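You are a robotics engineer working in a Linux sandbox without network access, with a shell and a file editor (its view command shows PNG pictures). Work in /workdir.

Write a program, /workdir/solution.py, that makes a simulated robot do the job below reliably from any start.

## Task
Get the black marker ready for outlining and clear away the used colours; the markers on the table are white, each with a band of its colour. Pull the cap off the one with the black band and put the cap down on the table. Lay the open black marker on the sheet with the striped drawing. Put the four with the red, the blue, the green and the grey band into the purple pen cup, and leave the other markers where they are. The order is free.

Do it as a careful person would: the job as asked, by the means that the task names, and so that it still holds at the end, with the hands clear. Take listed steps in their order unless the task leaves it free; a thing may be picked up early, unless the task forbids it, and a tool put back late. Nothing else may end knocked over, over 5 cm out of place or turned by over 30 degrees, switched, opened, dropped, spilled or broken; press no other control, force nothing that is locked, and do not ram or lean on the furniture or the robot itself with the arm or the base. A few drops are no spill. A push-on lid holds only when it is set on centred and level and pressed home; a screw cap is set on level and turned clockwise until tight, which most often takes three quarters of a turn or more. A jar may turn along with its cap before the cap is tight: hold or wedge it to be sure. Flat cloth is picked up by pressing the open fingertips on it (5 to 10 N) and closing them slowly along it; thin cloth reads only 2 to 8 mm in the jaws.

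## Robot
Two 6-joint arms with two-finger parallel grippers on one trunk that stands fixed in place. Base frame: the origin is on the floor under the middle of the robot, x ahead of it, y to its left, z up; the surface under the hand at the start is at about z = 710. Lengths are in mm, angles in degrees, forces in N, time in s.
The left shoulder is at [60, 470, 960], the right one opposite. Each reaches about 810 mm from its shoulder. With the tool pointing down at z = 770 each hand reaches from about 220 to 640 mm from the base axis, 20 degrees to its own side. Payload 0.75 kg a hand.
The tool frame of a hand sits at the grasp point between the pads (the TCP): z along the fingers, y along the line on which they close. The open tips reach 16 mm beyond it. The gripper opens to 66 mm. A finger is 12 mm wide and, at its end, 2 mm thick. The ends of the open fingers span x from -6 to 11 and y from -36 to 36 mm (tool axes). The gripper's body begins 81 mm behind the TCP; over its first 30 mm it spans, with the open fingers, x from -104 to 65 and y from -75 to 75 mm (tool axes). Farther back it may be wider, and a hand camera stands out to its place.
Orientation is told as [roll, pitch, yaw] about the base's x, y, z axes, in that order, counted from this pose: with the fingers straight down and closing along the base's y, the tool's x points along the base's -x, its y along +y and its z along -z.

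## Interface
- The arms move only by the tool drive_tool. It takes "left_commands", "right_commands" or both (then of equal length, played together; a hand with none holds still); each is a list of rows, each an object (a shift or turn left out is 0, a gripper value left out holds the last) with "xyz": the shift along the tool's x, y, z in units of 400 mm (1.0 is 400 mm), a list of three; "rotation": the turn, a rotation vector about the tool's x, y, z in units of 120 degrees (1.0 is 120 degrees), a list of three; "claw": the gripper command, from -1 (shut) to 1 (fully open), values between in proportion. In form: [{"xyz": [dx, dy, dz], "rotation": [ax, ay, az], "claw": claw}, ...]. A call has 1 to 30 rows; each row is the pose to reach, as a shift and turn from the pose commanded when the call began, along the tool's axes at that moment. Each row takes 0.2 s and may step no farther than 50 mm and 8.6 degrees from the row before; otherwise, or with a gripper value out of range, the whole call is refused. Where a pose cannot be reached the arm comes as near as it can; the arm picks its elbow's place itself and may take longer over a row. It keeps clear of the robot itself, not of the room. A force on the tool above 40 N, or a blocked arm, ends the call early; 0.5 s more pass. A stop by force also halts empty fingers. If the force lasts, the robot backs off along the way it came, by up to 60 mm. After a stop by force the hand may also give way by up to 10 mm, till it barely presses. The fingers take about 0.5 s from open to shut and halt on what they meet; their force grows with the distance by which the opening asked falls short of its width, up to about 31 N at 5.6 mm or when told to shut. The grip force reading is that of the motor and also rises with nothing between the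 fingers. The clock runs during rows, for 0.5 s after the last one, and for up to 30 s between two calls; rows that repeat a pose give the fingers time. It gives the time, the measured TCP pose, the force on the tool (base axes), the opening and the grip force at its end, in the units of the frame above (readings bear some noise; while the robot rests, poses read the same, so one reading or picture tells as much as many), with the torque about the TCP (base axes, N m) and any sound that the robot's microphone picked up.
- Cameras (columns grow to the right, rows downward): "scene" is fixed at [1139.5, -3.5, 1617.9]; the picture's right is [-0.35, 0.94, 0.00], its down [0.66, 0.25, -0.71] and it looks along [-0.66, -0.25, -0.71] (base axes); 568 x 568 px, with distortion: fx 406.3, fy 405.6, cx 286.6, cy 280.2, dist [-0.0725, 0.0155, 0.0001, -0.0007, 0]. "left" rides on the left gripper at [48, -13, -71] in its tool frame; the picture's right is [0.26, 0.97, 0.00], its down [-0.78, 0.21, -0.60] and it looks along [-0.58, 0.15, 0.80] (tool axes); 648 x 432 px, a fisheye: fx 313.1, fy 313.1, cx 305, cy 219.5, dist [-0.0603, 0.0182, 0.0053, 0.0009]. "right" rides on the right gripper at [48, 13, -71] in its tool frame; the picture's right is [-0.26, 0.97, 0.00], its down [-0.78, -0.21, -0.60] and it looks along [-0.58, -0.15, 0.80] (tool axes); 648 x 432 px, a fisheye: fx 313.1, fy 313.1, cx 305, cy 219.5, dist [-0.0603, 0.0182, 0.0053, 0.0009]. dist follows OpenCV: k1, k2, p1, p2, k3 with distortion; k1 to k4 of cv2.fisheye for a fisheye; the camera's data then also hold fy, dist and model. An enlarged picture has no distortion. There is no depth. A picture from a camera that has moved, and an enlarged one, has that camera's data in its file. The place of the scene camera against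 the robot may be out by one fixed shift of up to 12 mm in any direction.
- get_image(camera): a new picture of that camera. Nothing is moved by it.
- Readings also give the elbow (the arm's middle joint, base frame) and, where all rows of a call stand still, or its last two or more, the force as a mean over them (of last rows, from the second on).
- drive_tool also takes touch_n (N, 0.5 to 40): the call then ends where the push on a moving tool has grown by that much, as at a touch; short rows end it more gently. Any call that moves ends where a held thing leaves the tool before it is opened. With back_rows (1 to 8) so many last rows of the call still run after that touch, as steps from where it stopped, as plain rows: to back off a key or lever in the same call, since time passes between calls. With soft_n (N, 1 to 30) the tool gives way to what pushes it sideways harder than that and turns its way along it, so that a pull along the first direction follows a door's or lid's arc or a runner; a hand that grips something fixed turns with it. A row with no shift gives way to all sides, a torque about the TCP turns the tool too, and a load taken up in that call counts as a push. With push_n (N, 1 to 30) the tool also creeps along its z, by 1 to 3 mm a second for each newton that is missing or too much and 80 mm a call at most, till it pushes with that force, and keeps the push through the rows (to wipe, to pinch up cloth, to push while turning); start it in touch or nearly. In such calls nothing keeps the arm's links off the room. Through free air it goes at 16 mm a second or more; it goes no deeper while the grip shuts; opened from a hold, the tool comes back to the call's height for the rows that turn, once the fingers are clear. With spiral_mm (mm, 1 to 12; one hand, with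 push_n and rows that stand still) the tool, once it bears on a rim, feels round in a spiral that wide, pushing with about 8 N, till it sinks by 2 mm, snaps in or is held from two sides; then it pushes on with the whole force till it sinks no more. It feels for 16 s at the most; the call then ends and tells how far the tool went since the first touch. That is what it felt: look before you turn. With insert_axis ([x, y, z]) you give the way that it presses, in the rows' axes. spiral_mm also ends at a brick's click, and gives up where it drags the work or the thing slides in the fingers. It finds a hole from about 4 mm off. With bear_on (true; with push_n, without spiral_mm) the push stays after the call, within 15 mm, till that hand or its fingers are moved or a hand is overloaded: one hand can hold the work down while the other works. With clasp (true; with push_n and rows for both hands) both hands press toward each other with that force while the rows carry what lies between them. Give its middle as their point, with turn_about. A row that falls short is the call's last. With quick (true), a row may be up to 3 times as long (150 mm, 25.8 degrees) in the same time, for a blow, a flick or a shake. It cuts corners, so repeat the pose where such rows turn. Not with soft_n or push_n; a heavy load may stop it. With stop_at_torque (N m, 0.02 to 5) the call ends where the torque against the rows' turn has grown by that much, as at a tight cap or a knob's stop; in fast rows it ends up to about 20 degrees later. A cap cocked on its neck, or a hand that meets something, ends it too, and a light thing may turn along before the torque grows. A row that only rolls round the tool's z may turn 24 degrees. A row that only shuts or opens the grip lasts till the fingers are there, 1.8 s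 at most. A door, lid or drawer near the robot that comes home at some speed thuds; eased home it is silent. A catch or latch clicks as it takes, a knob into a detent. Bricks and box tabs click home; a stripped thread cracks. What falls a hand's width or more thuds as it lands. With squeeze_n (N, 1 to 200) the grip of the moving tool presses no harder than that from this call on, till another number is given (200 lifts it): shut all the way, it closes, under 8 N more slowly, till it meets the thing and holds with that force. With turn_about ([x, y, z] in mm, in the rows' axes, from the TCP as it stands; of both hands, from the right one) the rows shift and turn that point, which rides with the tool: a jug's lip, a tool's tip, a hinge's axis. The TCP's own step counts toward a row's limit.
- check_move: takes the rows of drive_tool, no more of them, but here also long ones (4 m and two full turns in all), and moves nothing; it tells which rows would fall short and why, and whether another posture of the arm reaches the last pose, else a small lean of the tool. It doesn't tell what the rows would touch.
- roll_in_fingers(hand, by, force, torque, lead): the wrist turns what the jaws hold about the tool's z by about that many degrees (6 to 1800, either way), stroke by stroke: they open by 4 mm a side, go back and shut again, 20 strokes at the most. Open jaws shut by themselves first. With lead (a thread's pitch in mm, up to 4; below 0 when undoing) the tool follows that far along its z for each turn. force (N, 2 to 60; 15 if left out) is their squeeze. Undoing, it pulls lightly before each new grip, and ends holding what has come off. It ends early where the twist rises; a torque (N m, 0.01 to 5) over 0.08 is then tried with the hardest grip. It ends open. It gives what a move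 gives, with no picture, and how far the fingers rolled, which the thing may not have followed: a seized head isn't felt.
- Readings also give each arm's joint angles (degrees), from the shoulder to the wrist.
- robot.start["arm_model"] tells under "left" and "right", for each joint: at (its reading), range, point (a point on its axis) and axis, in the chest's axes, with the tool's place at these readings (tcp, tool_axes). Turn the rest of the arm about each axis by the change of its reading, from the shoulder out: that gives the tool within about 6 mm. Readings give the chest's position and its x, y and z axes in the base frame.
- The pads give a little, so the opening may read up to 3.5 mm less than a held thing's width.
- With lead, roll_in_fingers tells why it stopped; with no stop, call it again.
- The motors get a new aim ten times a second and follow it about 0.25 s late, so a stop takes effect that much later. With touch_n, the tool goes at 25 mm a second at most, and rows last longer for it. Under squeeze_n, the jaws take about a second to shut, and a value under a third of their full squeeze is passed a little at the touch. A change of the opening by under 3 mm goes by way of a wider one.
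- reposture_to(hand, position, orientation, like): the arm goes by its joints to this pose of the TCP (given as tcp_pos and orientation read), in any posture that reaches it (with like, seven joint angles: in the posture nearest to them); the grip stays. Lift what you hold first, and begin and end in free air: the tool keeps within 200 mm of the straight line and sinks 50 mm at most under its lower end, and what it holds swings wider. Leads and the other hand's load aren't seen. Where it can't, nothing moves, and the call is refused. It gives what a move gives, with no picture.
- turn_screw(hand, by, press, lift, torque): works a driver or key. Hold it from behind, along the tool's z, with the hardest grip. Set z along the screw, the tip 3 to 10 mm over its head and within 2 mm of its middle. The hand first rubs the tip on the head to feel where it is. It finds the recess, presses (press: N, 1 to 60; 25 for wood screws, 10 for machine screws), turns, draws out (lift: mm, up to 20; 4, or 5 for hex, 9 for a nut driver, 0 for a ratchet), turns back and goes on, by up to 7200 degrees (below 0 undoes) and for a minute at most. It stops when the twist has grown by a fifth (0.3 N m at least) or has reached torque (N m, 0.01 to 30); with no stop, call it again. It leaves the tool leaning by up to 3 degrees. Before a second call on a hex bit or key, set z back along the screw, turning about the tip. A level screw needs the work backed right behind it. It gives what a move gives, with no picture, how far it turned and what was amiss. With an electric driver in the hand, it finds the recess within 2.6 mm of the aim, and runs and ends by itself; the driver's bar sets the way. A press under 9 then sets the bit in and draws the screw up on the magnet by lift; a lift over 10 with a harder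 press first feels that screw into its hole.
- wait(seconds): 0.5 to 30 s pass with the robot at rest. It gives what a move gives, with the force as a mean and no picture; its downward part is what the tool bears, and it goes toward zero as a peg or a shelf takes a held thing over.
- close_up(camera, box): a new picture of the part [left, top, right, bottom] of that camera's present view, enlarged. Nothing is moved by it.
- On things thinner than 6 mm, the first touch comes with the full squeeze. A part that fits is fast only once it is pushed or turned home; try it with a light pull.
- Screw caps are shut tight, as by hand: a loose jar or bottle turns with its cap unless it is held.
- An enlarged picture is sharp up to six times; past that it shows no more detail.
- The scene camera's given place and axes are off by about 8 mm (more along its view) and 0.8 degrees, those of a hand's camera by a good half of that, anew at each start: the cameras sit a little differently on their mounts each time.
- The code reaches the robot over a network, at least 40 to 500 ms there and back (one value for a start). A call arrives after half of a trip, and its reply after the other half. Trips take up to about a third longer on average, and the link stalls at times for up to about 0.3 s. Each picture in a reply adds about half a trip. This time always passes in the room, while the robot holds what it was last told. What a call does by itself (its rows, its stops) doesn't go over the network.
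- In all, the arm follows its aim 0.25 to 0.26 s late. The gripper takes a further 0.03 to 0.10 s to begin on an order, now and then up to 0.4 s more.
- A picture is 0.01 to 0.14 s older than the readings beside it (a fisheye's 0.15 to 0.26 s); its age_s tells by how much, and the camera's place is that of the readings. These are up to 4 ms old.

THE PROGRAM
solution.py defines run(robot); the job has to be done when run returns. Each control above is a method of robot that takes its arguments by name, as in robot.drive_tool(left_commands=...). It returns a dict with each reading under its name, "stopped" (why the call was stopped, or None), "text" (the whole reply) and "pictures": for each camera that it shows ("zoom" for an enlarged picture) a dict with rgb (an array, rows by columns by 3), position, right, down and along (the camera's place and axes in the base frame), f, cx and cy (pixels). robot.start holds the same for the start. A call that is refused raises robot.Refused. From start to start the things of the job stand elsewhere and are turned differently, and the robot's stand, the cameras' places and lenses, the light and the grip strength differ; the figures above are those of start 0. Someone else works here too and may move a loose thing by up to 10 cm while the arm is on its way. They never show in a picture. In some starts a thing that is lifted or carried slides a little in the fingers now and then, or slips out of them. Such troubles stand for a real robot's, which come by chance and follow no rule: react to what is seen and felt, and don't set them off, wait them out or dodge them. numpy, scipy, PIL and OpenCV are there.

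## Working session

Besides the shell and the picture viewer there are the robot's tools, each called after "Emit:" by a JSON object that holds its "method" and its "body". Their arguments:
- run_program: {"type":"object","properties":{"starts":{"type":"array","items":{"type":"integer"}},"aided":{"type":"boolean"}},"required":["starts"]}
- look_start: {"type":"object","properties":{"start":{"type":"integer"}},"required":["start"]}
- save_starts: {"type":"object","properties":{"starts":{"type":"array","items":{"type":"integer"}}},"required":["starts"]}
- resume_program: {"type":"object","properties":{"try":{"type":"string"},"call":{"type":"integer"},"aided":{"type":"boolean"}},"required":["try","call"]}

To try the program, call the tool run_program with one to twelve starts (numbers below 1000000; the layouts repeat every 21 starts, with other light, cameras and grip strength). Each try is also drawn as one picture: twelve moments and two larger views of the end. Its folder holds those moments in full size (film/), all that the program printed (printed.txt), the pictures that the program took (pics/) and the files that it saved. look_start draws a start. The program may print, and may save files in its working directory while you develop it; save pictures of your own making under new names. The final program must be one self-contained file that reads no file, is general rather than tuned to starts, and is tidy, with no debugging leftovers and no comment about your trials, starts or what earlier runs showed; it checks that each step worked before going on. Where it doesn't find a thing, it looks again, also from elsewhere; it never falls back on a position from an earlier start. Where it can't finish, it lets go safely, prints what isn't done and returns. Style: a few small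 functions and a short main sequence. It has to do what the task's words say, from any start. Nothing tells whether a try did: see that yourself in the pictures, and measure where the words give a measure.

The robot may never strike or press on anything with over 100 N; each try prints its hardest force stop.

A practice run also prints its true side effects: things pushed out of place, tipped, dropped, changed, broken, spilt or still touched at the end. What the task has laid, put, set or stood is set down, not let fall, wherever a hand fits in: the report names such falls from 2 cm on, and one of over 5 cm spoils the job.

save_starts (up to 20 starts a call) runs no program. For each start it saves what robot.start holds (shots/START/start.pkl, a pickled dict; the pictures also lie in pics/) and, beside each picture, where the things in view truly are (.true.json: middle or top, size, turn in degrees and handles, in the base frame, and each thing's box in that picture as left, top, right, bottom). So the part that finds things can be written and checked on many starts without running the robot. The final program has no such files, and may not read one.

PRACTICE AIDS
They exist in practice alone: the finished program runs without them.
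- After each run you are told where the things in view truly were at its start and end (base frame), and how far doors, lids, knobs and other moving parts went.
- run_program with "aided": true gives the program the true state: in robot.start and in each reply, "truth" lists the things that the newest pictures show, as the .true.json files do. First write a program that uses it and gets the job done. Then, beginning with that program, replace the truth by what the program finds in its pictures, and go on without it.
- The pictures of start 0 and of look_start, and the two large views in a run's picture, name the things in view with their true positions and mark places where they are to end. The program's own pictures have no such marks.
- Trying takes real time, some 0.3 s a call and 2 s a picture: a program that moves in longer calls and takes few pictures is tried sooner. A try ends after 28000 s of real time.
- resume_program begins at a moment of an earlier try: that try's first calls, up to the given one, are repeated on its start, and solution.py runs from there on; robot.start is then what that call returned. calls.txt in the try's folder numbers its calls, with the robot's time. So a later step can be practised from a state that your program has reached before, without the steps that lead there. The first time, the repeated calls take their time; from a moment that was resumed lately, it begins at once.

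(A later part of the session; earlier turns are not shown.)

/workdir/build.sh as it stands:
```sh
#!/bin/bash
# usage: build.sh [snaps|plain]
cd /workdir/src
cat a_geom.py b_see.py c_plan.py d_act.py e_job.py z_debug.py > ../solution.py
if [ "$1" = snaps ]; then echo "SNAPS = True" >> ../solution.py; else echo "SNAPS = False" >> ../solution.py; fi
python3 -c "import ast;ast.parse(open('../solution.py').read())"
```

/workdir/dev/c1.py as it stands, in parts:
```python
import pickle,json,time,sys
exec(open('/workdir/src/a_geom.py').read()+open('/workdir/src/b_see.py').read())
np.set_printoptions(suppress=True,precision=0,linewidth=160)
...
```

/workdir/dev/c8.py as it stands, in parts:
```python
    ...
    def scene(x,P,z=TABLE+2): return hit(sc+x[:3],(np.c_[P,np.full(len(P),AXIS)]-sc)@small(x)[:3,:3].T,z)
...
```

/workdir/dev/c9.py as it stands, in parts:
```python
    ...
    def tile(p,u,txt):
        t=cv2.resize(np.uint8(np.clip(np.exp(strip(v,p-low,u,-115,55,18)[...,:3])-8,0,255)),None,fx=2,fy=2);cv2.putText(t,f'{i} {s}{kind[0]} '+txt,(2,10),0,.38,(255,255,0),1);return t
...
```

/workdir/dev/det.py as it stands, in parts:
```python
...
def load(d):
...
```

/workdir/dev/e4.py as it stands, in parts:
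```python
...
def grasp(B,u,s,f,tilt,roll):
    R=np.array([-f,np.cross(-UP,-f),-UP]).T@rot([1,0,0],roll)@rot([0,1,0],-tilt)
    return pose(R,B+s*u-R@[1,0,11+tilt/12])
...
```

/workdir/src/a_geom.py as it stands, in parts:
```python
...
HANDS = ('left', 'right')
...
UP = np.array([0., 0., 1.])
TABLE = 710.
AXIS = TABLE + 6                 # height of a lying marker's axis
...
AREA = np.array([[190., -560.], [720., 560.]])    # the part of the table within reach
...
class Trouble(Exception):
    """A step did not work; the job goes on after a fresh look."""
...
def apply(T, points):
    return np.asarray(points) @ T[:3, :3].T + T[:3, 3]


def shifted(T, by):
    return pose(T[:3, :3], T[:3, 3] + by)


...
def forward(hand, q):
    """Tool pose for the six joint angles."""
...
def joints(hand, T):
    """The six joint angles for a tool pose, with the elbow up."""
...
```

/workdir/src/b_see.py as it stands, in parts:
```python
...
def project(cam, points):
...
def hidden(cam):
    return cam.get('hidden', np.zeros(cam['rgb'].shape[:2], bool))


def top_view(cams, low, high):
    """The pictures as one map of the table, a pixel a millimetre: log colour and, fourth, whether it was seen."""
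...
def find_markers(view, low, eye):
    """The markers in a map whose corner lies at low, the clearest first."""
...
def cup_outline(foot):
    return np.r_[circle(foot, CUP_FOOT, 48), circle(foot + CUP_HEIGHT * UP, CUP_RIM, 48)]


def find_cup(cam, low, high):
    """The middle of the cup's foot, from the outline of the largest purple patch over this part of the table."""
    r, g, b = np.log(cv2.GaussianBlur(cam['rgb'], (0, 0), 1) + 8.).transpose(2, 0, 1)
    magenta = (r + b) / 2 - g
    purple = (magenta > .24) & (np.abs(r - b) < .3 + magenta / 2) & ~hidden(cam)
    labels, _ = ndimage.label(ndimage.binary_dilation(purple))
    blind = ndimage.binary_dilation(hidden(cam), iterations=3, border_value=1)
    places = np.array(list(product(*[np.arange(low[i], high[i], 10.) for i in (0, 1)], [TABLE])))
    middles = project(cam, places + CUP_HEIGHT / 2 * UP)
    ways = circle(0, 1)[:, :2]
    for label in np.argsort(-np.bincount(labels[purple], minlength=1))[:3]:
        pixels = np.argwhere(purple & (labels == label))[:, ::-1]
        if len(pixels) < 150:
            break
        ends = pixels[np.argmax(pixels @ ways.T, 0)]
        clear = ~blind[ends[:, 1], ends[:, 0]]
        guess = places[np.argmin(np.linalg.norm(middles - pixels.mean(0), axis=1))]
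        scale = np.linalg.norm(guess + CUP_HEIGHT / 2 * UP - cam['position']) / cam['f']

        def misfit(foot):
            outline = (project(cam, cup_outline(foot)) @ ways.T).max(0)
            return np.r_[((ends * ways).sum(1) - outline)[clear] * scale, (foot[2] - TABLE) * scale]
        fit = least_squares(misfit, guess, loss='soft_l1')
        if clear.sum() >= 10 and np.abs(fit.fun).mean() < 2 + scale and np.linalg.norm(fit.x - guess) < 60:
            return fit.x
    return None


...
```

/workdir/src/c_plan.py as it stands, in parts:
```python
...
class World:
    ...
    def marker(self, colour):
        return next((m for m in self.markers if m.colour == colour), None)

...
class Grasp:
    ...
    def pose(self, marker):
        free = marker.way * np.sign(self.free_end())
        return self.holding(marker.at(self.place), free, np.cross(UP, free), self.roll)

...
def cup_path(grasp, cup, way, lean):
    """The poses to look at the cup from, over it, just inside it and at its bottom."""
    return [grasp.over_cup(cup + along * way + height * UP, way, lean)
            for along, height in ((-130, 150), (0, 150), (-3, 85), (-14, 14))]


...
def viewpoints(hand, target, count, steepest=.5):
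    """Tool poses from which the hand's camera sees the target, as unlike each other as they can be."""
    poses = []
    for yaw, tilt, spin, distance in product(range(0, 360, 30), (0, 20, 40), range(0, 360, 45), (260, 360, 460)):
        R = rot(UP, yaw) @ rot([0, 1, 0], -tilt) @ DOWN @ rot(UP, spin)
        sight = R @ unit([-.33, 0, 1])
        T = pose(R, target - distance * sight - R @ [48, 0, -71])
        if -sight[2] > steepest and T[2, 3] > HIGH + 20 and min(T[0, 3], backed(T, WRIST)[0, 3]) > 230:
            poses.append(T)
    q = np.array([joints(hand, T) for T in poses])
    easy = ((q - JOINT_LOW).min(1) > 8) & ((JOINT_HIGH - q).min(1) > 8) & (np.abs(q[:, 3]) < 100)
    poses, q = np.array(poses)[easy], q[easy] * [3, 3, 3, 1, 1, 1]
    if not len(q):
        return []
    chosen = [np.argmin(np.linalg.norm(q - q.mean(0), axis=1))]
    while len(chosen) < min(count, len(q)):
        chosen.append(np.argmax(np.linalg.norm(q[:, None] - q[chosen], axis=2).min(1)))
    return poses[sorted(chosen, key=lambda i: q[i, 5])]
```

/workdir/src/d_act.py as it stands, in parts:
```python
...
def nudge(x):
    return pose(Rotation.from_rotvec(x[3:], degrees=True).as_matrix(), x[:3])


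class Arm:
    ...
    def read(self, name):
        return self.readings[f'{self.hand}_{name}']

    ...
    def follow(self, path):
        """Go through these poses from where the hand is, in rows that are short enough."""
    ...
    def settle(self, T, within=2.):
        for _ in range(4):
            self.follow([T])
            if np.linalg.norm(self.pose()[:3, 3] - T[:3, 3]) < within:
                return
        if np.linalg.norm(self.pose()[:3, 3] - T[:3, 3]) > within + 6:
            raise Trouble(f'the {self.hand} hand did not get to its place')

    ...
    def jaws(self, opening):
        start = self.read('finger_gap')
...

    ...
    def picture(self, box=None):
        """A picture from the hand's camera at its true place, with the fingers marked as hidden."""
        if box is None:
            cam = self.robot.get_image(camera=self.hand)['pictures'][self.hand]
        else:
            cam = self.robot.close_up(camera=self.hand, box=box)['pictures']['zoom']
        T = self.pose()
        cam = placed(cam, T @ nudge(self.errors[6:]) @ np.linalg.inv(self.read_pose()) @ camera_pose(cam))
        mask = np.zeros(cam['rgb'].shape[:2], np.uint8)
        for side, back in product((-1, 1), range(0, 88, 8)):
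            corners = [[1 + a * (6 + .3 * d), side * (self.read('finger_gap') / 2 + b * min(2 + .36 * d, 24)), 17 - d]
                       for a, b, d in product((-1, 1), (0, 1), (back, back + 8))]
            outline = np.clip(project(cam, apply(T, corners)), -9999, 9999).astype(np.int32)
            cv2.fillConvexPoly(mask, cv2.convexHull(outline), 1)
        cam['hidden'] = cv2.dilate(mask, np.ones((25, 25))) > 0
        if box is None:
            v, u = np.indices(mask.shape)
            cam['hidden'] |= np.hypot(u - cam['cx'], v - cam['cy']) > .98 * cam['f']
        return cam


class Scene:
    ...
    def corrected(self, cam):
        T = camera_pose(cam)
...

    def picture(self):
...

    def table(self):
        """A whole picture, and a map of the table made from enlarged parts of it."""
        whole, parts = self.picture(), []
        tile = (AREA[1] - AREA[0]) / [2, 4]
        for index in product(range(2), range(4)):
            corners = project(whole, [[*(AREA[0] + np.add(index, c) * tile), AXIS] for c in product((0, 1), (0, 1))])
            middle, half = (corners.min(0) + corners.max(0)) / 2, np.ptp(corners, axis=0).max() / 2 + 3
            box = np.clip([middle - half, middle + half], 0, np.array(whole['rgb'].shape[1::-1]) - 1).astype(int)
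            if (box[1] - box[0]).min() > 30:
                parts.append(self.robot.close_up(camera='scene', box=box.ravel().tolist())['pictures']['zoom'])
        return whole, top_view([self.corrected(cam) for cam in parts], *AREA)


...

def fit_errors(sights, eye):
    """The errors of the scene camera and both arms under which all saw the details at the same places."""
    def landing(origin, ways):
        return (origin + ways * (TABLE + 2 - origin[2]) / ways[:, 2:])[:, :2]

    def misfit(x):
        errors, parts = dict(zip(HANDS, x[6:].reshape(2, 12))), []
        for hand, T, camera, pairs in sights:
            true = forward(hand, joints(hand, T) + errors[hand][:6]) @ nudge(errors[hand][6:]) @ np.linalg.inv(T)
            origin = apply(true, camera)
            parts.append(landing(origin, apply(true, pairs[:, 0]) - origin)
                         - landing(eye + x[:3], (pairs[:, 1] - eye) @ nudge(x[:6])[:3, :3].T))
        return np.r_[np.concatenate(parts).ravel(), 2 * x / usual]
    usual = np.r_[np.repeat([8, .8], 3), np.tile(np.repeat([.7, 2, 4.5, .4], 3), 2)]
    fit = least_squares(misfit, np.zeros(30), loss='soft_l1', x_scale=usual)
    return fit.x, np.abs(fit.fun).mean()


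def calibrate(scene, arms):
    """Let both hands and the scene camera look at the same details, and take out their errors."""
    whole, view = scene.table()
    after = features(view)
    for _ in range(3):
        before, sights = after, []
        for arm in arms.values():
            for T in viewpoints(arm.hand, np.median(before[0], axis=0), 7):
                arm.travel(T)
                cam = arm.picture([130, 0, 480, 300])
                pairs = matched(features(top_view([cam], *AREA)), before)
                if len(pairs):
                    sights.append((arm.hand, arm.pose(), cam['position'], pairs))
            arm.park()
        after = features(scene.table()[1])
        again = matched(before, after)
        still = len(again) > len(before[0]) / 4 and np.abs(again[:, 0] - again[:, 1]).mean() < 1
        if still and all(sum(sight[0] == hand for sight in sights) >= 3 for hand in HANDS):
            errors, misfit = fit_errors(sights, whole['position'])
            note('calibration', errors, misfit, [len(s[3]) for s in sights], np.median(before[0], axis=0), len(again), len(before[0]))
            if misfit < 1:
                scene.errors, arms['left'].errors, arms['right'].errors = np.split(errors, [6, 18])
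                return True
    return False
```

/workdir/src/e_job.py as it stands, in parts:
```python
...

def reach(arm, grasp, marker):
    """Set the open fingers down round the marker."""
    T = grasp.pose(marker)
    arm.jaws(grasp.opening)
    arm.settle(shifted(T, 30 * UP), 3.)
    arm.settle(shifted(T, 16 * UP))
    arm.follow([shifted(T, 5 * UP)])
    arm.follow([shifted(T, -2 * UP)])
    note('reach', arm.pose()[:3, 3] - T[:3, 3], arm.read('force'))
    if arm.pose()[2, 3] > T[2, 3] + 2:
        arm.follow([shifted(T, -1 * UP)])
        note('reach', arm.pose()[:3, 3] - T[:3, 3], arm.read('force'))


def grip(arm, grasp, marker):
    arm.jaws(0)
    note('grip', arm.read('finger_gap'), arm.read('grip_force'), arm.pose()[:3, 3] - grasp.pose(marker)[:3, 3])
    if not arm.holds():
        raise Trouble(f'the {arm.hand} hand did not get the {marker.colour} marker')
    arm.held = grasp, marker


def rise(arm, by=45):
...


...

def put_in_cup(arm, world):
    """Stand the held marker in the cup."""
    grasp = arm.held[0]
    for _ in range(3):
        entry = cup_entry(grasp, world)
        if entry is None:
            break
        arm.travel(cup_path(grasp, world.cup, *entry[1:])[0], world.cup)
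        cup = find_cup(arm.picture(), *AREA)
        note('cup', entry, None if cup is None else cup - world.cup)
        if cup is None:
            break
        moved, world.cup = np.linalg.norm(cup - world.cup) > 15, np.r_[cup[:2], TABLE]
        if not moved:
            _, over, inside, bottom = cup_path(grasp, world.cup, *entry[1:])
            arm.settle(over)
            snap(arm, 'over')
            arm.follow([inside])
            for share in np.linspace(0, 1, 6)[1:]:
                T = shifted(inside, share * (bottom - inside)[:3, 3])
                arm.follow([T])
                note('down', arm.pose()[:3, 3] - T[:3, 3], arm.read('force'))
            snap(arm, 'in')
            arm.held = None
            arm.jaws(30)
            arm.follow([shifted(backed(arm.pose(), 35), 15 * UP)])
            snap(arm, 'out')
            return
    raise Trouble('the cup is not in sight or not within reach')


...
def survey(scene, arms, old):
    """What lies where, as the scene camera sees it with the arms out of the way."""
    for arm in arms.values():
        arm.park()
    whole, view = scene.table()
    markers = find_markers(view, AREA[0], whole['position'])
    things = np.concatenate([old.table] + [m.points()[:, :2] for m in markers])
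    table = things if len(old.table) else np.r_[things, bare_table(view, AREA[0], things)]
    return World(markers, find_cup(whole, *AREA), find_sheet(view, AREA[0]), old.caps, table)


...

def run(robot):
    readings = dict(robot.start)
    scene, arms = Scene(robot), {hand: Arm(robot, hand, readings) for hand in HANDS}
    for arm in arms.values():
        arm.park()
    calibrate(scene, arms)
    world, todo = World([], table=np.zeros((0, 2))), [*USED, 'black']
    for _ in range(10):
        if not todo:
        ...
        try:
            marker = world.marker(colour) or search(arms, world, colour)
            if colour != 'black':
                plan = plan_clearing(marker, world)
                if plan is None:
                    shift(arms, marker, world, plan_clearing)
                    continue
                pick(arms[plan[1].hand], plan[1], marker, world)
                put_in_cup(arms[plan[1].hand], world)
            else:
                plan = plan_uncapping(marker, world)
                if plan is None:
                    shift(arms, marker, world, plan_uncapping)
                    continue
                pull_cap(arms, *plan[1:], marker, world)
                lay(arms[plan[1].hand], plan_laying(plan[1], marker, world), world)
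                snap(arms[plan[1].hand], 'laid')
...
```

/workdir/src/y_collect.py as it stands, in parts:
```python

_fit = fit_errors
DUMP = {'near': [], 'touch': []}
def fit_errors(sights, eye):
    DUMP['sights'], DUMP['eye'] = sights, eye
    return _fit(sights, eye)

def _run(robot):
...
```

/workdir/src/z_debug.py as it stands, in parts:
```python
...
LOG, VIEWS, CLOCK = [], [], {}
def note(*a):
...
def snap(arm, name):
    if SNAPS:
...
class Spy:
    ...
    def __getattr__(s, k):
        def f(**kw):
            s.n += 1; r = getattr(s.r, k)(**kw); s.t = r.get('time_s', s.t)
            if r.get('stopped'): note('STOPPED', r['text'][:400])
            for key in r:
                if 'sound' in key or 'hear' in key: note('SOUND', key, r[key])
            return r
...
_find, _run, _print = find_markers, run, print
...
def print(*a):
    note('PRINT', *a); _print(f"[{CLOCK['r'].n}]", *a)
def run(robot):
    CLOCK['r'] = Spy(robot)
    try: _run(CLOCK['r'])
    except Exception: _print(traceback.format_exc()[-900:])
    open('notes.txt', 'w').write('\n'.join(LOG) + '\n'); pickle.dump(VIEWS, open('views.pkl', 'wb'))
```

```bash
cd /workdir; for s in 10 3 4; do echo == $s; grep -vE "^(right_|left_(joint|elbow|grip|finger))" runs/009_start$s/notes.txt | cut -c1-150 | tail -22; done; echo; grep -E "touch|back" runs/009_start0/notes.txt | head -42 | cut -c1-100
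```

```text
== 10
[41 73s] STOPPED time_s: 73.3
left_tcp_pos: [487.2, 36.0, 874.4]
left_orientation: [-0.9, -40.1, -119.3]
left_force: [-6.4, 4.6, 0.7]
left_torque: [0.0, 0.02, -0.02]
right
== 3
[94 185s] calibration [16.6 25.7 18.1  0.6  0.3  0.7  1.1 -1.1  1.3 -2.1 -1.9  2.5  2.7 -0.6 -5.6 -0.8 -0.2  0.   1.3 -0.1 -0.4 -0.6 -2.1  1.6 -1.6 -1
[169 349s] calibration [ 1.8 10.4 -6.   0.8  0.4 -0.4  0.8 -0.8  0.5 -2.3 -1.7  3.3 -2.4  3.   7.6 -0.4 -0.   0.   0.4  0.4 -0.4 -0.6 -1.7  1.5 -7.6 -
[187 380s] touch left [-2.3 -0.1 13.1] [-2.2, 0.2, 6.3]
[188 381s] touch left [-2.8 -0.  10.3] [-4.5, 0.4, 6.5]
[189 382s] touch left [-2.7 -0.1  7.6] [-2.7, 2.1, 7.3]
[190 383s] touch left [-3.4 -0.1  6.2] [-5.0, 2.9, 7.1]
[191 384s] touch left [-3.8 -0.1  4.5] [-3.8, 2.4, 7.4]
[192 384s] touch left [-4.  -0.   2.7] [-4.8, 1.1, 7.3]
[193 385s] touch left [-4.  -0.   1.5] [-8.4, 6.2, 13.4]
[194 386s] touch left [-3.6  0.3  1.3] [-9.3, 6.9, 22.8]
[195 387s] touch left [-3.2  0.4  1.1] [-10.0, 10.9, 31.6]
[196 388s] STOPPED time_s: 387.6
left_tcp_pos: [299.0, 341.4, 728.1]
left_orientation: [-3.0, -23.0, -87.1]
left_force: [-4.1, 2.5, 6.3]
left_torque: [0.43, -0.47, 0.26]
== 4
[93 205s] calibration [13.4 14.3  4.   0.6  0.4  0.6  0.2 -0.2 -0.3 -0.4 -2.   0.9  6.1  0.4 -5.3  0.1 -0.5  0.   0.9 -0.1 -0.1 -1.1 -3.4  2.   0.4 -0
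[114 250s] touch left [ 1.8 -0.2 13.9] [-9.0, 3.0, 8.3]
[115 252s] touch left [ 2.1 -1.2 11.6] [-5.6, 2.0, 7.9]
[116 252s] touch left [ 1.3 -1.3  9.1] [-6.6, 2.8, 7.3]
[117 254s] touch left [ 1.3 -1.3  7.2] [-6.4, 2.4, 7.8]
[118 255s] touch left [ 1.5 -1.8  5.6] [-4.5, 3.4, 7.7]
[119 256s] touch left [ 0.8 -2.1  3.7] [-5.2, 3.1, 7.3]
[120 257s] touch left [ 0.9 -1.8  1.8] [-9.3, 4.3, 13.6]
[121 258s] touch left [ 1.2 -1.9  1.6] [-12.4, 4.3, 22.3]
[122 259s] touch left [ 1.6 -1.8  1.5] [-12.6, 7.6, 26.9]
[123 260s] STOPPED time_s: 260.1
left_tcp_pos: [307.9, 335.5, 730.4]
left_orientation: [-1.6, -23.4, -88.1]
left_force: [-3.5, 3.5, 9.3]
left_torque: [0.56, -0.49, 0.42]

[116 215s] touch left [-0.4 -1.1 14.6] [-7.6, 13.4, 5.8]
[117 216s] touch left [-0.9 -0.9 11.8] [-9.0, 17.3, 6.2]
[118 216s] touch left [-0.3 -1.6 10.1] [-11.0, 18.5, 6.5]
[119 217s] touch left [-0.  -2.5  6.5] [-10.4, 19.7, 6.6]
[120 218s] touch left [ 0.2 -2.7  5.7] [-9.2, 16.0, 6.4]
[121 219s] touch left [ 0.6 -3.6  5.8] [-4.0, 7.4, 5.1]
[122 220s] touch left [ 0.8 -3.9  5.3] [-12.8, 22.6, 10.5]
[123 220s] touch left [ 1.3 -4.5  5.4] [-12.9, 22.3, 10.5]
[124 221s] back left [ 1.3 -4.6  5.5] [-9.5, 19.3, 9.3]
[125 222s] back left [ 1.4 -4.6  5.4] [-1.3, 1.6, 5.6]
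[126 223s] back left [ 1.3 -4.5  5.4] [-8.3, 13.6, 3.8]
[127 224s] back left [ 1.3 -4.4  5.4] [3.5, -6.7, 1.0]
[128 224s] back left [ 1.2 -4.3  5.4] [-0.7, 3.2, -0.6]
[129 225s] back left [ 0.8 -3.9  5.2] [-0.1, -0.6, -1.0]
[130 226s] back left [ 0.7 -3.6  5.1] [8.2, -14.3, -4.5]
[148 259s] touch right [ 0.1  1.5 12.3] [-12.2, -3.7, 6.5]
[149 260s] touch right [ 0.8  1.6 11. ] [-12.2, -3.5, 6.9]
[150 260s] touch right [0.6 1.7 9.5] [-11.4, -3.3, 6.4]
[151 261s] touch right [0.5 1.5 7.3] [-11.0, -3.4, 7.9]
[152 262s] touch right [1.5 2.1 5.4] [-9.6, -2.3, 6.0]
[153 263s] touch right [1.  1.9 2.6] [-12.2, -2.4, 6.4]
[154 264s] touch right [1.1 1.8 1.2] [-10.0, -2.3, 6.8]
[155 264s] touch right [1.1 1.9 0. ] [-11.3, -2.8, 6.9]
[156 265s] touch right [1.7 2.  0. ] [-8.3, -2.6, 10.0]
[157 266s] touch right [ 2.   1.5 -0.3] [-3.9, -2.5, 10.2]
[158 267s] touch right [ 2.2  1.5 -0.3] [-8.7, -3.8, 14.7]
[159 268s] back right [ 2.2  1.5 -0.3] [-7.4, -2.4, 13.0]
[160 268s] back right [ 2.2  1.5 -0.3] [-4.9, -3.1, 9.8]
[161 269s] back right [ 2.1  1.4 -0.3] [-10.1, -2.5, 8.0]
[162 270s] back right [ 2.   1.4 -0.3] [-4.9, -2.4, 4.5]
[163 271s] back right [ 2.   1.4 -0.3] [-3.4, -1.1, 2.0]
[164 272s] back right [ 2.1  1.4 -0.3] [-1.6, 0.1, -0.1]
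[165 272s] back right [ 1.6  1.3 -0.2] [-4.5, -1.9, -0.3]
[176 291s] touch right [-0.6 -1.  13.5] [-2.1, -3.0, 5.0]
[177 292s] touch right [-0.4 -0.9 11.3] [-0.3, -0.6, 5.3]
[178 292s] touch right [-0.5 -0.9  9.6] [1.2, -0.4, 5.5]
[179 293s] touch right [-1.  -1.3  7.6] [1.9, 2.2, 4.4]
[180 294s] touch right [-1.6 -2.3  2.8] [-2.8, -4.0, 5.2]
[181 295s] touch right [-1.6 -2.4  1.1] [-2.9, -3.7, 4.6]
[182 295s] touch right [-1.4 -2.2  0.7] [-0.9, -2.5, 8.3]
[183 296s] touch right [-1.4 -2.1  0.6] [-12.1, -16.8, 10.8]
[184 297s] touch right [-1.3 -1.9  0.6] [-14.3, -20.4, 13.6]
```

```bash
cd /workdir/dev; cat det.py | sed -n 1,30p | cut -c1-220; cat > e1.py <<'EOF'
import pickle,json,time,sys,glob
exec(''.join(open(f'/workdir/src/{n}.py').read() for n in('a_geom','b_see','c_plan','d_act')))
import det
np.set_printoptions(suppress=True,precision=1,linewidth=200)
def truth(s):
    tr=json.load(open(f'/workdir/shots/{s%21}/pics/000_scene.true.json'));tr={t['name']:t for t in tr['things']}
    return det.truth(np.array(tr['mauve marker']['centre'])),np.array(tr['pen cup']['centre'])
def land(o,p,z): return o+(p-o)*(z-o[2])/(p-o)[2]
def evaluate(D,s,x):
    T,cup=truth(s);x0=D['errors'];out=[]
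    sc={}
    for c,b,w in D['world'][0]:
        if c:
            eye0=D['eye']+x0[:3];d=nudge(x[:6])[:3,:3]@nudge(x0[:6])[:3,:3].T@(b-eye0);o=D['eye']+x[:3]
            sc[c]=land(o,o+d,AXIS)[:2]-T[c][0]
    e=np.array(list(sc.values()));out.append(f'scene {e.mean(0)}±{e.std(0).max():.1f}')
    E=lambda x,h:x[6:18] if h=='left' else x[18:]
    worst=0
    for h in HANDS:
        es=[];rel=[]
        for hand,c,R,o,found in D['near']:
            if hand!=h: continue
            q=joints(h,R);M=lambda x:forward(h,q+E(x,h)[:6])@nudge(E(x,h)[6:])
            A=M(x)@np.linalg.inv(M(x0))
            for k,b,w in found:
                if k==c:
                    p=land(apply(A,o),apply(A,b),AXIS)[:2]-T[c][0];es.append(p);rel.append(p-sc[c])
        zs=[]
        for hand,tilt,roll,op,rec in D['touch']:
            if hand==h:
                P=forward(h,joints(h,rec[-1][2])+E(x,h)[:6]);zs.append(apply(P,[[a,b*op/2,16] for a in(-5,7) for b in(-1,1)])[:,2].min()-TABLE)
        if es: out.append(f'{h[0]} vs scene max {np.linalg.norm(rel,axis=1).max():.1f} z {np.array(zs)} cam {E(x,h)[6:9]}')
    return ' | '.join(out)
DS={int(f.split('start')[1].split('/')[0]):pickle.load(open(f,'rb')) for f in sorted(glob.glob('/workdir/runs/009_*/dump.pkl'))}
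if __name__=='__main__':
  for s,D in DS.items():
    x,m=fit_errors(D['sights'],D['eye'])
    print(s,f'{m:.2f}',x[:6],evaluate(D,s,x))
EOF
python3 e1.py
```

```text
import sys; sys.path.insert(0,'/workdir/dev')
from base import *
from scipy import ndimage as ndi
UP=np.array([0,0,1.])
def finger_sections(gap,side):
    return [np.array([[1+a*(6+.3*d),side*(gap/2+b*min(2+.36*d,24)),17-d] for a in(-1,1) for b in(0,1)]) for d in range(0,90,8)]
def finger_mask(c,T,gap,grow=25):
    m=np.zeros(c['rgb'].shape[:2],np.uint8)
    for side in(-1,1):
        S=[project(c,s@T[:3,:3].T+T[:3,3]) for s in finger_sections(gap,side)]
        for a,b in zip(S,S[1:]): cv2.fillConvexPoly(m,cv2.convexHull(np.clip(np.r_[a,b],-9999,9999).astype(np.int32)),1)
    return cv2.dilate(m,np.ones((grow,grow),np.uint8))>0
def flat(pics,F,size):
    X,Y=np.meshgrid(np.arange(2*size[0])/2-size[0]/2-.25,np.arange(2*size[1])/2-size[1]/2-.25)
    P=X[...,None]*F[:3,0]+Y[...,None]*F[:3,1]+F[:3,3]
    tot=np.zeros(X.shape+(4,),np.float32)
    for c in pics:
        uv=project(c,P).astype(np.float32)
        w=ndi.distance_transform_edt(np.pad(~c.get('hidden',np.zeros(c['rgb'].shape[:2],bool)),1))[1:-1,1:-1]
        tot+=cv2.remap(np.dstack([c['rgb']*w[...,None],w]).astype(np.float32),uv[...,0],uv[...,1],cv2.INTER_LINEAR)
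    tot=cv2.resize(tot,tuple(size),interpolation=cv2.INTER_AREA)
    return tot[...,:3]/(tot[...,3:]+1e-6),tot[...,3]>.5
def shift(a,du=0,dv=0): return np.roll(a,(-dv,-du),(0,1))
def scores(W,ok):
    """W: log rgb; cap toward +u. returns dict of maps for both directions"""
    lum=W.mean(-1)
    P=cv2.blur(lum,(24,1))
    dark=cv2.erode(P,np.ones((7,1)));bright=cv2.dilate(P,np.ones((7,1)))
    ridge=bright-np.maximum(shift(dark,0,-7),shift(dark,0,7))
    E=np.abs(shift(P,0,1)-shift(P,0,-1));E=cv2.blur(cv2.dilate(E,np.ones((3,1))),(1,3))
0 0.75 [-17.4  -6.  -20.6   0.4   0.4   1.3] scene [-0.7  0.9]±1.4 | l vs scene max 0.8 z [2.8] cam [-5.9 -8.1  0.3] | r vs scene max 5.3 z [0.5 1.4] cam [-6.  -2.   2.5]
2 1.17 [-33.5  58.9  -8.5   0.1   0.2   2.4] scene [-20.6  22.6]±6.8 | l vs scene max 26.7 z [-9.9] cam [  6.4   5.6 -27.7] | r vs scene max 4.0 z [3.  2.7] cam [ 7.5  2.3 -2.6]
3 0.88 [ 1.8 10.4 -6.   0.8  0.4 -0.4] scene [ 7.7 -2.1]±2.3 | l vs scene max 13.8 z [] cam [-2.4  3.   7.6]
4 0.38 [13.4 14.3  4.   0.6  0.4  0.6] scene [7.1 1.8]±1.5 | l vs scene max 3.9 z [] cam [ 6.1  0.4 -5.3]
6 1.12 [ 1.9 -5.1 -3.7 -0.5  0.   0.5] scene [ 3.7 -5.9]±3.0 | l vs scene max 15.8 z [] cam [-5.3  6.4 12.4]
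```

```bash
cd /workdir/dev; cat > e2.py <<'EOF'
from e1 import *
def fit2(sights, eye, lam=.04, w=2, verbose=False, z0=TABLE+3):
    places, which = np.unique(np.concatenate([s[3][:, 1] for s in sights]), axis=0, return_inverse=True)
    def landing(origin, ways):
        slope = ways[:, :2] / ways[:, 2:]
        return np.stack([origin[:2] + slope * (z0 - origin[2]), slope])
    def misfit(x, full=False):
        errors, parts = dict(zip(HANDS, x[6:].reshape(2, 12))), []
        for hand, T, camera, pairs in sights:
            true = forward(hand, joints(hand, T) + errors[hand][:6]) @ nudge(errors[hand][6:]) @ np.linalg.inv(T)
            origin = apply(true, camera)
            parts.append(landing(origin, apply(true, pairs[:, 0]) - origin)
                         - landing(eye + x[:3], (pairs[:, 1] - eye) @ nudge(x[:6])[:3, :3].T))
        gap, slope = np.concatenate(parts, 1)
        h = -np.bincount(which, (gap * slope).sum(1)) / (np.bincount(which, (slope * slope).sum(1)) + lam)
        r = gap + slope * h[which, None]
        if full: return r, h
        return np.r_[r.ravel(), h * lam ** .5, w * x / usual]
    usual = np.r_[np.repeat([8, .8], 3), np.tile(np.repeat([.7, 2, 4.5, .4], 3), 2)]
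    fit = least_squares(misfit, np.zeros(30), loss='soft_l1', x_scale=usual)
    r, h = misfit(fit.x, True)
    if verbose:
        i = 0
        for hand, T, camera, pairs in sights:
            k = r[i:i + len(pairs)]; i += len(pairs)
            print('   ', hand, len(pairs), joints(hand, T), k.mean(0), f'{np.abs(k).mean():.2f}')
        print('    h', np.percentile(h, [5, 25, 50, 75, 95]))
    return fit.x, np.abs(r).mean()
if __name__=='__main__':
  for s,D in DS.items():
    x,m=fit2(D['sights'],D['eye'],verbose=s in(2,6))
    print(s,f'{m:.2f}',x[:6],evaluate(D,s,x))
EOF
python3 e2.py
```

```text
0 0.69 [-17.9  -4.2 -19.1   0.3   0.3   1.3] scene [-0.1  1.5]±1.4 | l vs scene max 0.9 z [2.] cam [-5.2 -8.  -1.3] | r vs scene max 4.9 z [-0.2  0.7] cam [-5.8 -2.   2.5]
    left 230 [ -67.2   40.5   58.     6.8   42.  -145.8] [ 1.7 -0.3] 1.06
    left 122 [-68.5  30.   88.3  14.5  22.4 -64.3] [-0.3 -0.8] 1.10
    left 156 [-62.4  34.   48.1   0.5  77.8  -2.4] [-0.3  3.6] 2.32
    left 120 [-47.4  35.2  79.2 -41.3  41.6  23.3] [-0.7  3.4] 2.57
    left 86 [-53.2  11.5 105.4 -11.8  23.8  61.5] [-0.9 -4. ] 2.66
    left 161 [-72.1  46.1  47.5  31.   58.5  83.1] [-1.3  0.2] 1.28
    left 81 [-32.7  39.2  60.  -38.   62.1 114.8] [-0.5 -2. ] 2.08
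    right 138 [ -34.4   -6.7  128.5   43.6   68.7 -160.1] [ 1.5 -0.6] 1.14
    right 204 [  22.    35.7   33.3    0.1  111.6 -127.9] [-0.2  0.3] 0.40
    right 178 [ 14.2 -30.9 125.4   6.1  66.1 -61.9] [-0.6 -0.6] 0.67
    right 211 [32.1 17.4 99.7 -0.2 62.8  2.2] [0.3 0.6] 0.61
    right 199 [  2.8  45.8  48.7  36.2 103.6 111. ] [-0.4 -0.2] 0.41
    right 101 [ 69.6  56.5  41.6 -31.8 107.5 127. ] [0.7 0.3] 0.81
    right 125 [-13.7 -11.3 115.8  41.8  68.7 138.2] [-0.1 -0.4] 0.53
    h [-3.6 -2.6 -2.1 -1.6 -0.8]
2 1.12 [-30.1  53.2 -19.    0.4   0.7   2.2] scene [-21.8  24.1]±6.9 | l vs scene max 27.6 z [-11.6] cam [  4.8   5.3 -29. ] | r vs scene max 6.9 z [1.7 1.4] cam [ 5.6  2.7 -1.2]
3 0.79 [-4.9  6.6  2.   0.8 -0.  -0.6] scene [ 9.1 -2.3]±2.6 | l vs scene max 13.8 z [] cam [-2.   3.2  8.6]
4 0.25 [6.8 9.4 2.7 0.8 0.1 0.4] scene [8.5 0.9]±1.3 | l vs scene max 3.1 z [] cam [ 6.3  0.1 -4.7]
    left 118 [ -51.8   29.4   57.   -26.8   63.  -136.1] [-2.6 -0.1] 1.46
    left 116 [-57.4  24.8  90.6 -36.5  34.7 -32.4] [ 2.7 -2.6] 2.67
    left 54 [-48.2   6.5 112.5 -44.6  37.7  27.2] [0.4 3. ] 1.74
    left 76 [-40.   52.1  46.8 -40.6  76.7  43.4] [0.1 1.2] 0.82
    left 76 [-61.   26.4  59.3   0.4  74.2  44.1] [-0.  -0.8] 0.65
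    left 86 [-61.5  23.4  93.3   1.9  23.3  87.3] [0.7 1.4] 1.11
    left 53 [-35.3  24.1  85.6 -41.6  52.4 120.7] [-2.7  0.3] 1.98
    right 98 [  43.2    1.   125.8   -8.1   33.9 -161.5] [-0.8  0.3] 0.68
    right 170 [  48.4   48.5   34.1  -14.1  112.7 -135.5] [ 0.6 -0.1] 0.65
    right 134 [-33.5  -5.1 127.2  33.1  84.1 -89.7] [-0.2 -1.2] 0.91
    right 172 [22.8 12.8 89.7 15.3 89.9  5.9] [-0.   1.7] 1.10
    right 112 [-12.4 -26.  128.   40.9  69.8 140.9] [0.3 0.6] 0.56
    right 130 [ 46.7  28.9  43.8  -0.4 107.1 151.7] [-0.8 -0.5] 0.72
    right 124 [ 52.9  -8.6 116.6  -9.5  53.9 162.2] [ 0.5 -0.7] 0.63
    h [-4.4 -3.8 -3.5 -3.  -1.5]
6 1.06 [ 4.2 -7.9 -5.4 -0.6 -0.   0.1] scene [ 7.3 -4.1]±4.3 | l vs scene max 17.8 z [] cam [-4.6  6.4 10.9]
```

```bash
cd /workdir; grep -A8 STOPPED runs/009_start10/notes.txt | grep joint; grep -A12 STOPPED runs/009_start6/notes.txt | grep -E "joint|tcp"; grep -B4 STOPPED runs/009_start6/notes.txt | cut -c1-100; cd dev; cat > /tmp/q.py <<'EOF'
from e1 import *
for s,D in DS.items():
    for hand,tilt,roll,op,rec in D['touch']:
        print(s,hand,joints(hand,rec[0][2]),np.abs(np.array([r[1] for r in rec[:3]])).max(0))
EOF
cp /tmp/q.py q.py; python3 q.py; for s in 0 2 3 4 6; do sed -n 3,5p ../runs/009_start$s/calls.txt | tr '\n' ' '; echo; done; cat ../runs/009_start2/pics/03*_zoom.json | head -c 900
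```

```text
left_joint angles: [33.3, 60.6, 0.0, 34.8, 40.2, 84.2, -90.4]
left_tcp_pos: [307.7, 253.7, 723.9]
left_joint angles: [24.5, 30.9, 0.0, 137.8, 100.1, 28.5, -160.0]
right_tcp_pos: [139.8, -249.9, 1083.9]
[275 542s] touch left [-0.9 -0.3 -2.6] [-7.0, 2.7, 8.9]
[276 543s] touch left [-0.3 -0.5 -3.9] [-10.3, 6.5, 17.0]
[277 544s] touch left [ 0.7 -0.4 -4.1] [-12.1, 11.0, 25.9]
[278 545s] touch left [ 1.1 -0.3 -4.2] [-14.7, 14.3, 32.6]
[279 546s] STOPPED time_s: 545.6
0 left [-60.1  56.9  60.8  -3.   50.9 101. ] [11.  18.5  6.5]
0 right [ 15.   43.2  91.7  30.8  42.1 -93.6] [12.2  3.7  6.9]
0 right [  53.6   56.9   60.1    5.9   73.5 -147.9] [2.1 3.  5.5]
2 left [-26.9  27.6 126.6 -55.8  22.5 107.7] [4.2 2.4 8.1]
2 right [ 13.7  49.   78.4  28.1  47.9 -87.2] [11.3  3.6  6.1]
2 right [ 64.1  35.5 108.  -38.3  26.2  81. ] [5.6 9.7 7.4]
3 7.4 s drive_tool 4 12.0 s drive_tool 5 13.2 s drive_tool 
3 7.0 s drive_tool 4 11.6 s drive_tool 5 12.5 s drive_tool 
3 7.2 s drive_tool 4 11.8 s drive_tool 5 13.2 s drive_tool 
3 7.4 s drive_tool 4 12.2 s drive_tool 5 14.3 s drive_tool 
3 7.3 s drive_tool 4 11.8 s drive_tool 5 12.6 s drive_tool 
{"position": [285.5, 5.0, 1078.9], "right": [0.7161, 0.6921, -0.0905], "down": [0.4422, -0.3496, 0.826], "along": [0.5401, -0.6315, -0.5564], "f": 388.7, "cx": 323.8, "cy": 468.0, "age_s": 0.224}{"position": [351.7, 38.0, 933.7], "right": [0.5054, 0.6577, -0.5585], "down": [0.6953, 0.0728, 0.715], "along": [0.511, -0.7497, -0.4205], "f": 388.7, "cx": 323.8, "cy": 468.0, "age_s": 0.239}
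```

```bash
cd /workdir; python3 - <<'EOF'
import re
p='src/d_act.py';s=open(p).read()
s=s.replace('''        """A picture from the hand's camera at its true place, with the fingers marked as hidden."""
        if box is None:''','''        """A picture from the hand's camera at rest and at its true place, with the fingers marked as hidden."""
        self.readings.update(self.robot.wait(seconds=.8))
        if box is None:''')
s=s.replace('''    def table(self):
        """A whole picture, and a map of the table made from enlarged parts of it."""
        whole, parts = self.picture(), []
        tile = (AREA[1] - AREA[0]) / [2, 4]
        for index in product(range(2), range(4)):
            corners = project(whole, [[*(AREA[0] + np.add(index, c) * tile), AXIS] for c in product((0, 1), (0, 1))])
            middle, half = (corners.min(0) + corners.max(0)) / 2, np.ptp(corners, axis=0).max() / 2 + 3
            box = np.clip([middle - half, middle + half], 0, np.array(whole['rgb'].shape[1::-1]) - 1).astype(int)
            if (box[1] - box[0]).min() > 30:
                parts.append(self.robot.close_up(camera='scene', box=box.ravel().tolist())['pictures']['zoom'])
        return whole, top_view([self.corrected(cam) for cam in parts], *AREA)
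''','''    def close_up(self, whole, points, margin):
        pixels, size = project(whole, points), np.array(whole['rgb'].shape[1::-1]) - 1
        half = np.ptp(pixels, axis=0).max() / 2 + margin
        middle = np.clip((pixels.min(0) + pixels.max(0)) / 2, half, size - half)
        box = [int(edge) for edge in (*(middle - half), *(middle + half))]
        return self.corrected(self.robot.close_up(camera='scene', box=box)['pictures']['zoom'])

    def table(self):
        """The camera's place, and a map of the table made from enlarged pictures."""
        whole, tile = self.picture(), (AREA[1] - AREA[0]) / [2, 4]
        corners = np.array([[*(AREA[0] + c * tile), AXIS] for c in product((0, 1), (0, 1))])
        parts = [self.close_up(whole, corners + [*(index * tile), 0], 3) for index in product(range(2), range(4))]
        return whole['position'], top_view(parts, *AREA)

    def cup(self):
        whole = self.picture()
        rough = find_cup(whole)
        return None if rough is None else find_cup(self.close_up(whole, cup_outline(rough), 25))
''')
s=s.replace("    whole, view = scene.table()\n    after","    eye, view = scene.table()\n    after").replace("fit_errors(sights, whole['position'])","fit_errors(sights, eye)")
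open(p,'w').write(s)

p='src/b_see.py';s=open(p).read()
s=s.replace("def find_cup(cam, low, high):","def find_cup(cam):").replace("purple patch over this part of the table","purple patch").replace("np.arange(low[i], high[i], 10.) for i in (0, 1)","np.arange(*AREA[:, i], 10) for i in (0, 1)").replace("            return fit.x\n","            return np.r_[fit.x[:2], TABLE]\n")
open(p,'w').write(s)

p='src/c_plan.py';s=open(p).read()
s=s.replace('''"""The poses to look at the cup from, over it, just inside it and at its bottom."""''','''"""The poses over the cup, just inside it and at its bottom."""''').replace("((-130, 150), (0, 150), (-3, 85), (-14, 14))","((0, 150), (-3, 85), (-14, 14))")
s=s.replace("(np.abs(q[:, 3]) < 100)","(np.abs(q[:, 3]) < 100) & (q[:, 2] > 50)")
open(p,'w').write(s)

p='src/e_job.py';s=open(p).read()
a=s.index("def reach(");b=s.index("def grip(")
s=s[:a]+'''def touch_down(arm, T):
    """Lower the hand onto T in small steps till it rests, then take the weight off it."""
    arm.settle(shifted(T, 30 * UP), 3.)
    arm.settle(shifted(T, 16 * UP))
    heights, pushes = [], []
    for _ in range(16):
        off = arm.pose()[:3, 3] - T[:3, 3]
        arm.follow([shifted(T, [*(off[:2] / 2), off[2] - 2.5])])
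        heights.append(arm.pose()[2, 3] - T[2, 3])
        pushes.append(arm.read('force')[2])
        if pushes[-1] > np.median(pushes) + 4 or len(heights) > 3 and heights[-4] - heights[-1] < 1.2:
            break
    note('touch', np.array(heights), np.array(pushes), arm.pose()[:3, 3] - T[:3, 3], arm.read('force'))
    rise(arm, 5)
    return heights[-1]


def reach(arm, grasp, marker):
    """Set the open fingers down round the marker."""
    arm.jaws(grasp.opening)
    if abs(touch_down(arm, grasp.pose(marker))) > 8:
        raise Trouble(f'the {arm.hand} fingers did not come down on the table')


'''+s[b:]
s=s.replace('''    arm.settle(shifted(T, 30 * UP), 3.)
    arm.follow([shifted(T, 10 * UP)])
    arm.follow([T])
    note('lay', arm.pose()[:3, 3] - T[:3, 3], arm.read('force'))
''','''    touch_down(arm, T)
    snap(arm, 'lay')
''')
s=s.replace("def put_in_cup(arm, world):","def put_in_cup(scene, arm, world):").replace("cup = find_cup(arm.picture(), *AREA)","cup = scene.cup()").replace("_, over, inside, bottom = cup_path","over, inside, bottom = cup_path").replace("put_in_cup(arms[plan[1].hand], world)","put_in_cup(scene, arms[plan[1].hand], world)")
s=s.replace("""    whole, view = scene.table()
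    markers = find_markers(view, AREA[0], whole['position'])""","""    eye, view = scene.table()
    markers = find_markers(view, AREA[0], eye)""").replace("find_cup(whole, *AREA)","scene.cup()")
s=s.replace("            snap(arm, 'over')\n","").replace("            snap(arm, 'in')\n","")
s=s.replace("                note('down', arm.pose()[:3, 3] - T[:3, 3], arm.read('force'))\n","                trace.append(np.r_[arm.pose()[2, 3] - T[2, 3], arm.read('force')[2]])\n            note('down', *trace)\n").replace("            arm.follow([inside])\n","            arm.follow([inside])\n            trace = []\n")
open(p,'w').write(s)

p='src/z_debug.py';s=open(p).read()
s=s.replace("if r.get('stopped'): note('STOPPED', r['text'][:400])","if r.get('stopped'):\n                h = 'left' if 'left' in r['stopped'] else 'right'; note('STOPPED', r['stopped'][:90], r[h + '_tcp_pos'], r[h + '_force'], r[h + '_joint angles'])")
s=s.replace("def run(robot):","_fit = fit_errors\nDUMP = {}\ndef fit_errors(sights, eye):\n    DUMP['sights'], DUMP['eye'] = sights, eye\n    return _fit(sights, eye)\ndef run(robot):").replace("pickle.dump(VIEWS, open('views.pkl', 'wb'))","pickle.dump(VIEWS, open('views.pkl', 'wb')); pickle.dump(DUMP, open('dump.pkl', 'wb'))")
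s=s.replace("_print(traceback.format_exc()[-900:])","note(traceback.format_exc()); _print('CRASH', traceback.format_exc()[-200:])").replace('''_print(f"[{CLOCK['r'].n}]", *a)''','''_print(f"[{CLOCK['r'].n}]", ' '.join(map(str, a))[:70])''')
open(p,'w').write(s)
EOF
./build.sh snaps
```

```text
(no output)
```

Emit:
{"method": "run_program", "body": {"starts": [2,6]}}

```text
start 2: the program ran to its end; ended at 834 s after 495 calls; force stops 0; side effects: none; picture: runs/010_start2/film.png
truly, at the start (base frame, mm): black marker middle [567.0, -237.0, 716.0], turned -88.0 degrees; white table top [490.0, -355.0, 710.0], turned -90.0 degrees; striped drawing middle [402.0, -327.0, 711.0], its own corners [[290.0, -184.0, 710.0], [305.0, -479.0, 719.0], [513.0, -467.0, 726.0], [488.0, -181.0, 730.0]], 100% lying open; red marker middle [346.0, -61.0, 716.0], turned -177.0 degrees; pen cup middle [343.0, 47.0, 759.0], turned -77.0 degrees; grey marker middle [568.0, -34.0, 716.0], turned 79.0 degrees; cornflower blue marker middle [590.0, -130.0, 716.0], turned -26.0 degrees; emerald green marker middle [358.0, 184.0, 716.0], turned -44.0 degrees; emerald green marker cap middle [356.0, 238.0, 716.0], turned -22.0 degrees; red marker cap middle [398.0, -45.0, 716.0], turned -154.0 degrees; mauve marker middle [450.0, -101.0, 716.0], turned 86.0 degrees; peach marker middle [475.0, -89.0, 716.0], turned 101.0 degrees; rose pink marker middle [492.0, -107.0, 716.0], turned 103.0 degrees; mauve marker cap middle [463.0, -155.0, 716.0], turned 87.0 degrees; rose pink marker cap middle [503.0, -161.0, 716.0], turned 101.0 degrees; peach marker cap middle [486.0, -142.0, 716.0], turned 103.0 degrees
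truly, at the end (base frame, mm): black marker middle [567.0, -237.0, 716.0], turned -88.0 degrees; white table top [490.0, -355.0, 710.0], turned -90.0 degrees; striped drawing middle [402.0, -327.0, 711.0], its own corners [[290.0, -184.0, 710.0], [305.0, -479.0, 719.0], [513.0, -467.0, 726.0], [488.0, -181.0, 730.0]], 100% lying open; red marker middle [349.0, 67.0, 776.0], turned -114.0 degrees; pen cup middle [354.0, 50.0, 759.0], turned -75.0 degrees; grey marker middle [365.0, 58.0, 771.0], turned 54.0 degrees; cornflower blue marker middle [368.0, 70.0, 775.0], turned 173.0 degrees; emerald green marker middle [367.0, 40.0, 774.0], turned -179.0 degrees; cornflower blue marker cap middle [388.0, 65.0, 825.0], turned 173.0 degrees; grey marker cap middle [392.0, 46.0, 817.0], turned 54.0 degrees; emerald green marker cap middle [389.0, 34.0, 824.0], turned -179.0 degrees; red marker cap middle [330.0, 47.0, 729.0], turned -114.0 degrees
truly, parts that move: table drawer slides from 0 (shut) to 300 (open) mm: 0 at the start, 0 to 0 on the way, 0 at the end
[358] the black marker is not where it was
[382] the black marker is not where it was
[406] the black marker is not where it was
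[430] the black marker is not where it was
[454] the black marker is not where it was
[478] the black marker is not where it was

start 6: the program ran to its end; ended at 733 s after 537 calls; force stops 0; side effects: none; picture: runs/010_start6/film.png
truly, at the start (base frame, mm): black marker middle [517.0, -237.0, 716.0], turned -88.0 degrees; white table top [440.0, -355.0, 710.0], turned -90.0 degrees; striped drawing middle [352.0, -327.0, 711.0], its own corners [[240.0, -184.0, 710.0], [255.0, -479.0, 719.0], [463.0, -467.0, 726.0], [438.0, -181.0, 730.0]], 100% lying open; red marker middle [296.0, -61.0, 716.0], turned -177.0 degrees; pen cup middle [394.0, 103.0, 759.0], turned 179.0 degrees; grey marker middle [518.0, -34.0, 716.0], turned 79.0 degrees; cornflower blue marker middle [540.0, -130.0, 716.0], turned -26.0 degrees; emerald green marker middle [308.0, 184.0, 716.0], turned -44.0 degrees; emerald green marker cap middle [306.0, 238.0, 716.0], turned -22.0 degrees; red marker cap middle [348.0, -45.0, 716.0], turned -154.0 degrees; mauve marker cap middle [413.0, -155.0, 716.0], turned 87.0 degrees; peach marker cap middle [436.0, -142.0, 716.0], turned 103.0 degrees; rose pink marker cap middle [453.0, -161.0, 716.0], turned 101.0 degrees; peach marker middle [425.0, -89.0, 716.0], turned 101.0 degrees; mauve marker middle [400.0, -101.0, 716.0], turned 86.0 degrees; rose pink marker middle [442.0, -107.0, 716.0], turned 103.0 degrees
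truly, at the end (base frame, mm): black marker middle [359.0, -322.0, 716.0], turned -178.0 degrees; white table top [440.0, -355.0, 710.0], turned -90.0 degrees; striped drawing middle [354.0, -327.0, 711.0], its own corners [[248.0, -179.0, 710.0], [251.0, -475.0, 719.0], [459.0, -472.0, 726.0], [446.0, -186.0, 730.0]], 100% lying open; red marker middle [404.0, 98.0, 771.0], turned -172.0 degrees; pen cup middle [394.0, 103.0, 759.0], turned 179.0 degrees; grey marker middle [411.0, 87.0, 774.0], turned 85.0 degrees; cornflower blue marker middle [396.0, 122.0, 773.0], turned -144.0 degrees; emerald green marker middle [407.0, 114.0, 774.0], turned 160.0 degrees; cornflower blue marker cap middle [421.0, 131.0, 820.0], turned -144.0 degrees; emerald green marker cap middle [429.0, 120.0, 824.0], turned 160.0 degrees; grey marker cap middle [432.0, 96.0, 824.0], turned 85.0 degrees; red marker cap middle [431.0, 108.0, 816.0], turned -172.0 degrees
truly, parts that move: table drawer slides from 0 (shut) to 300 (open) mm: 0 at the start, 0 to 0 on the way, 0 at the end
[410] the black marker is not where it was
```

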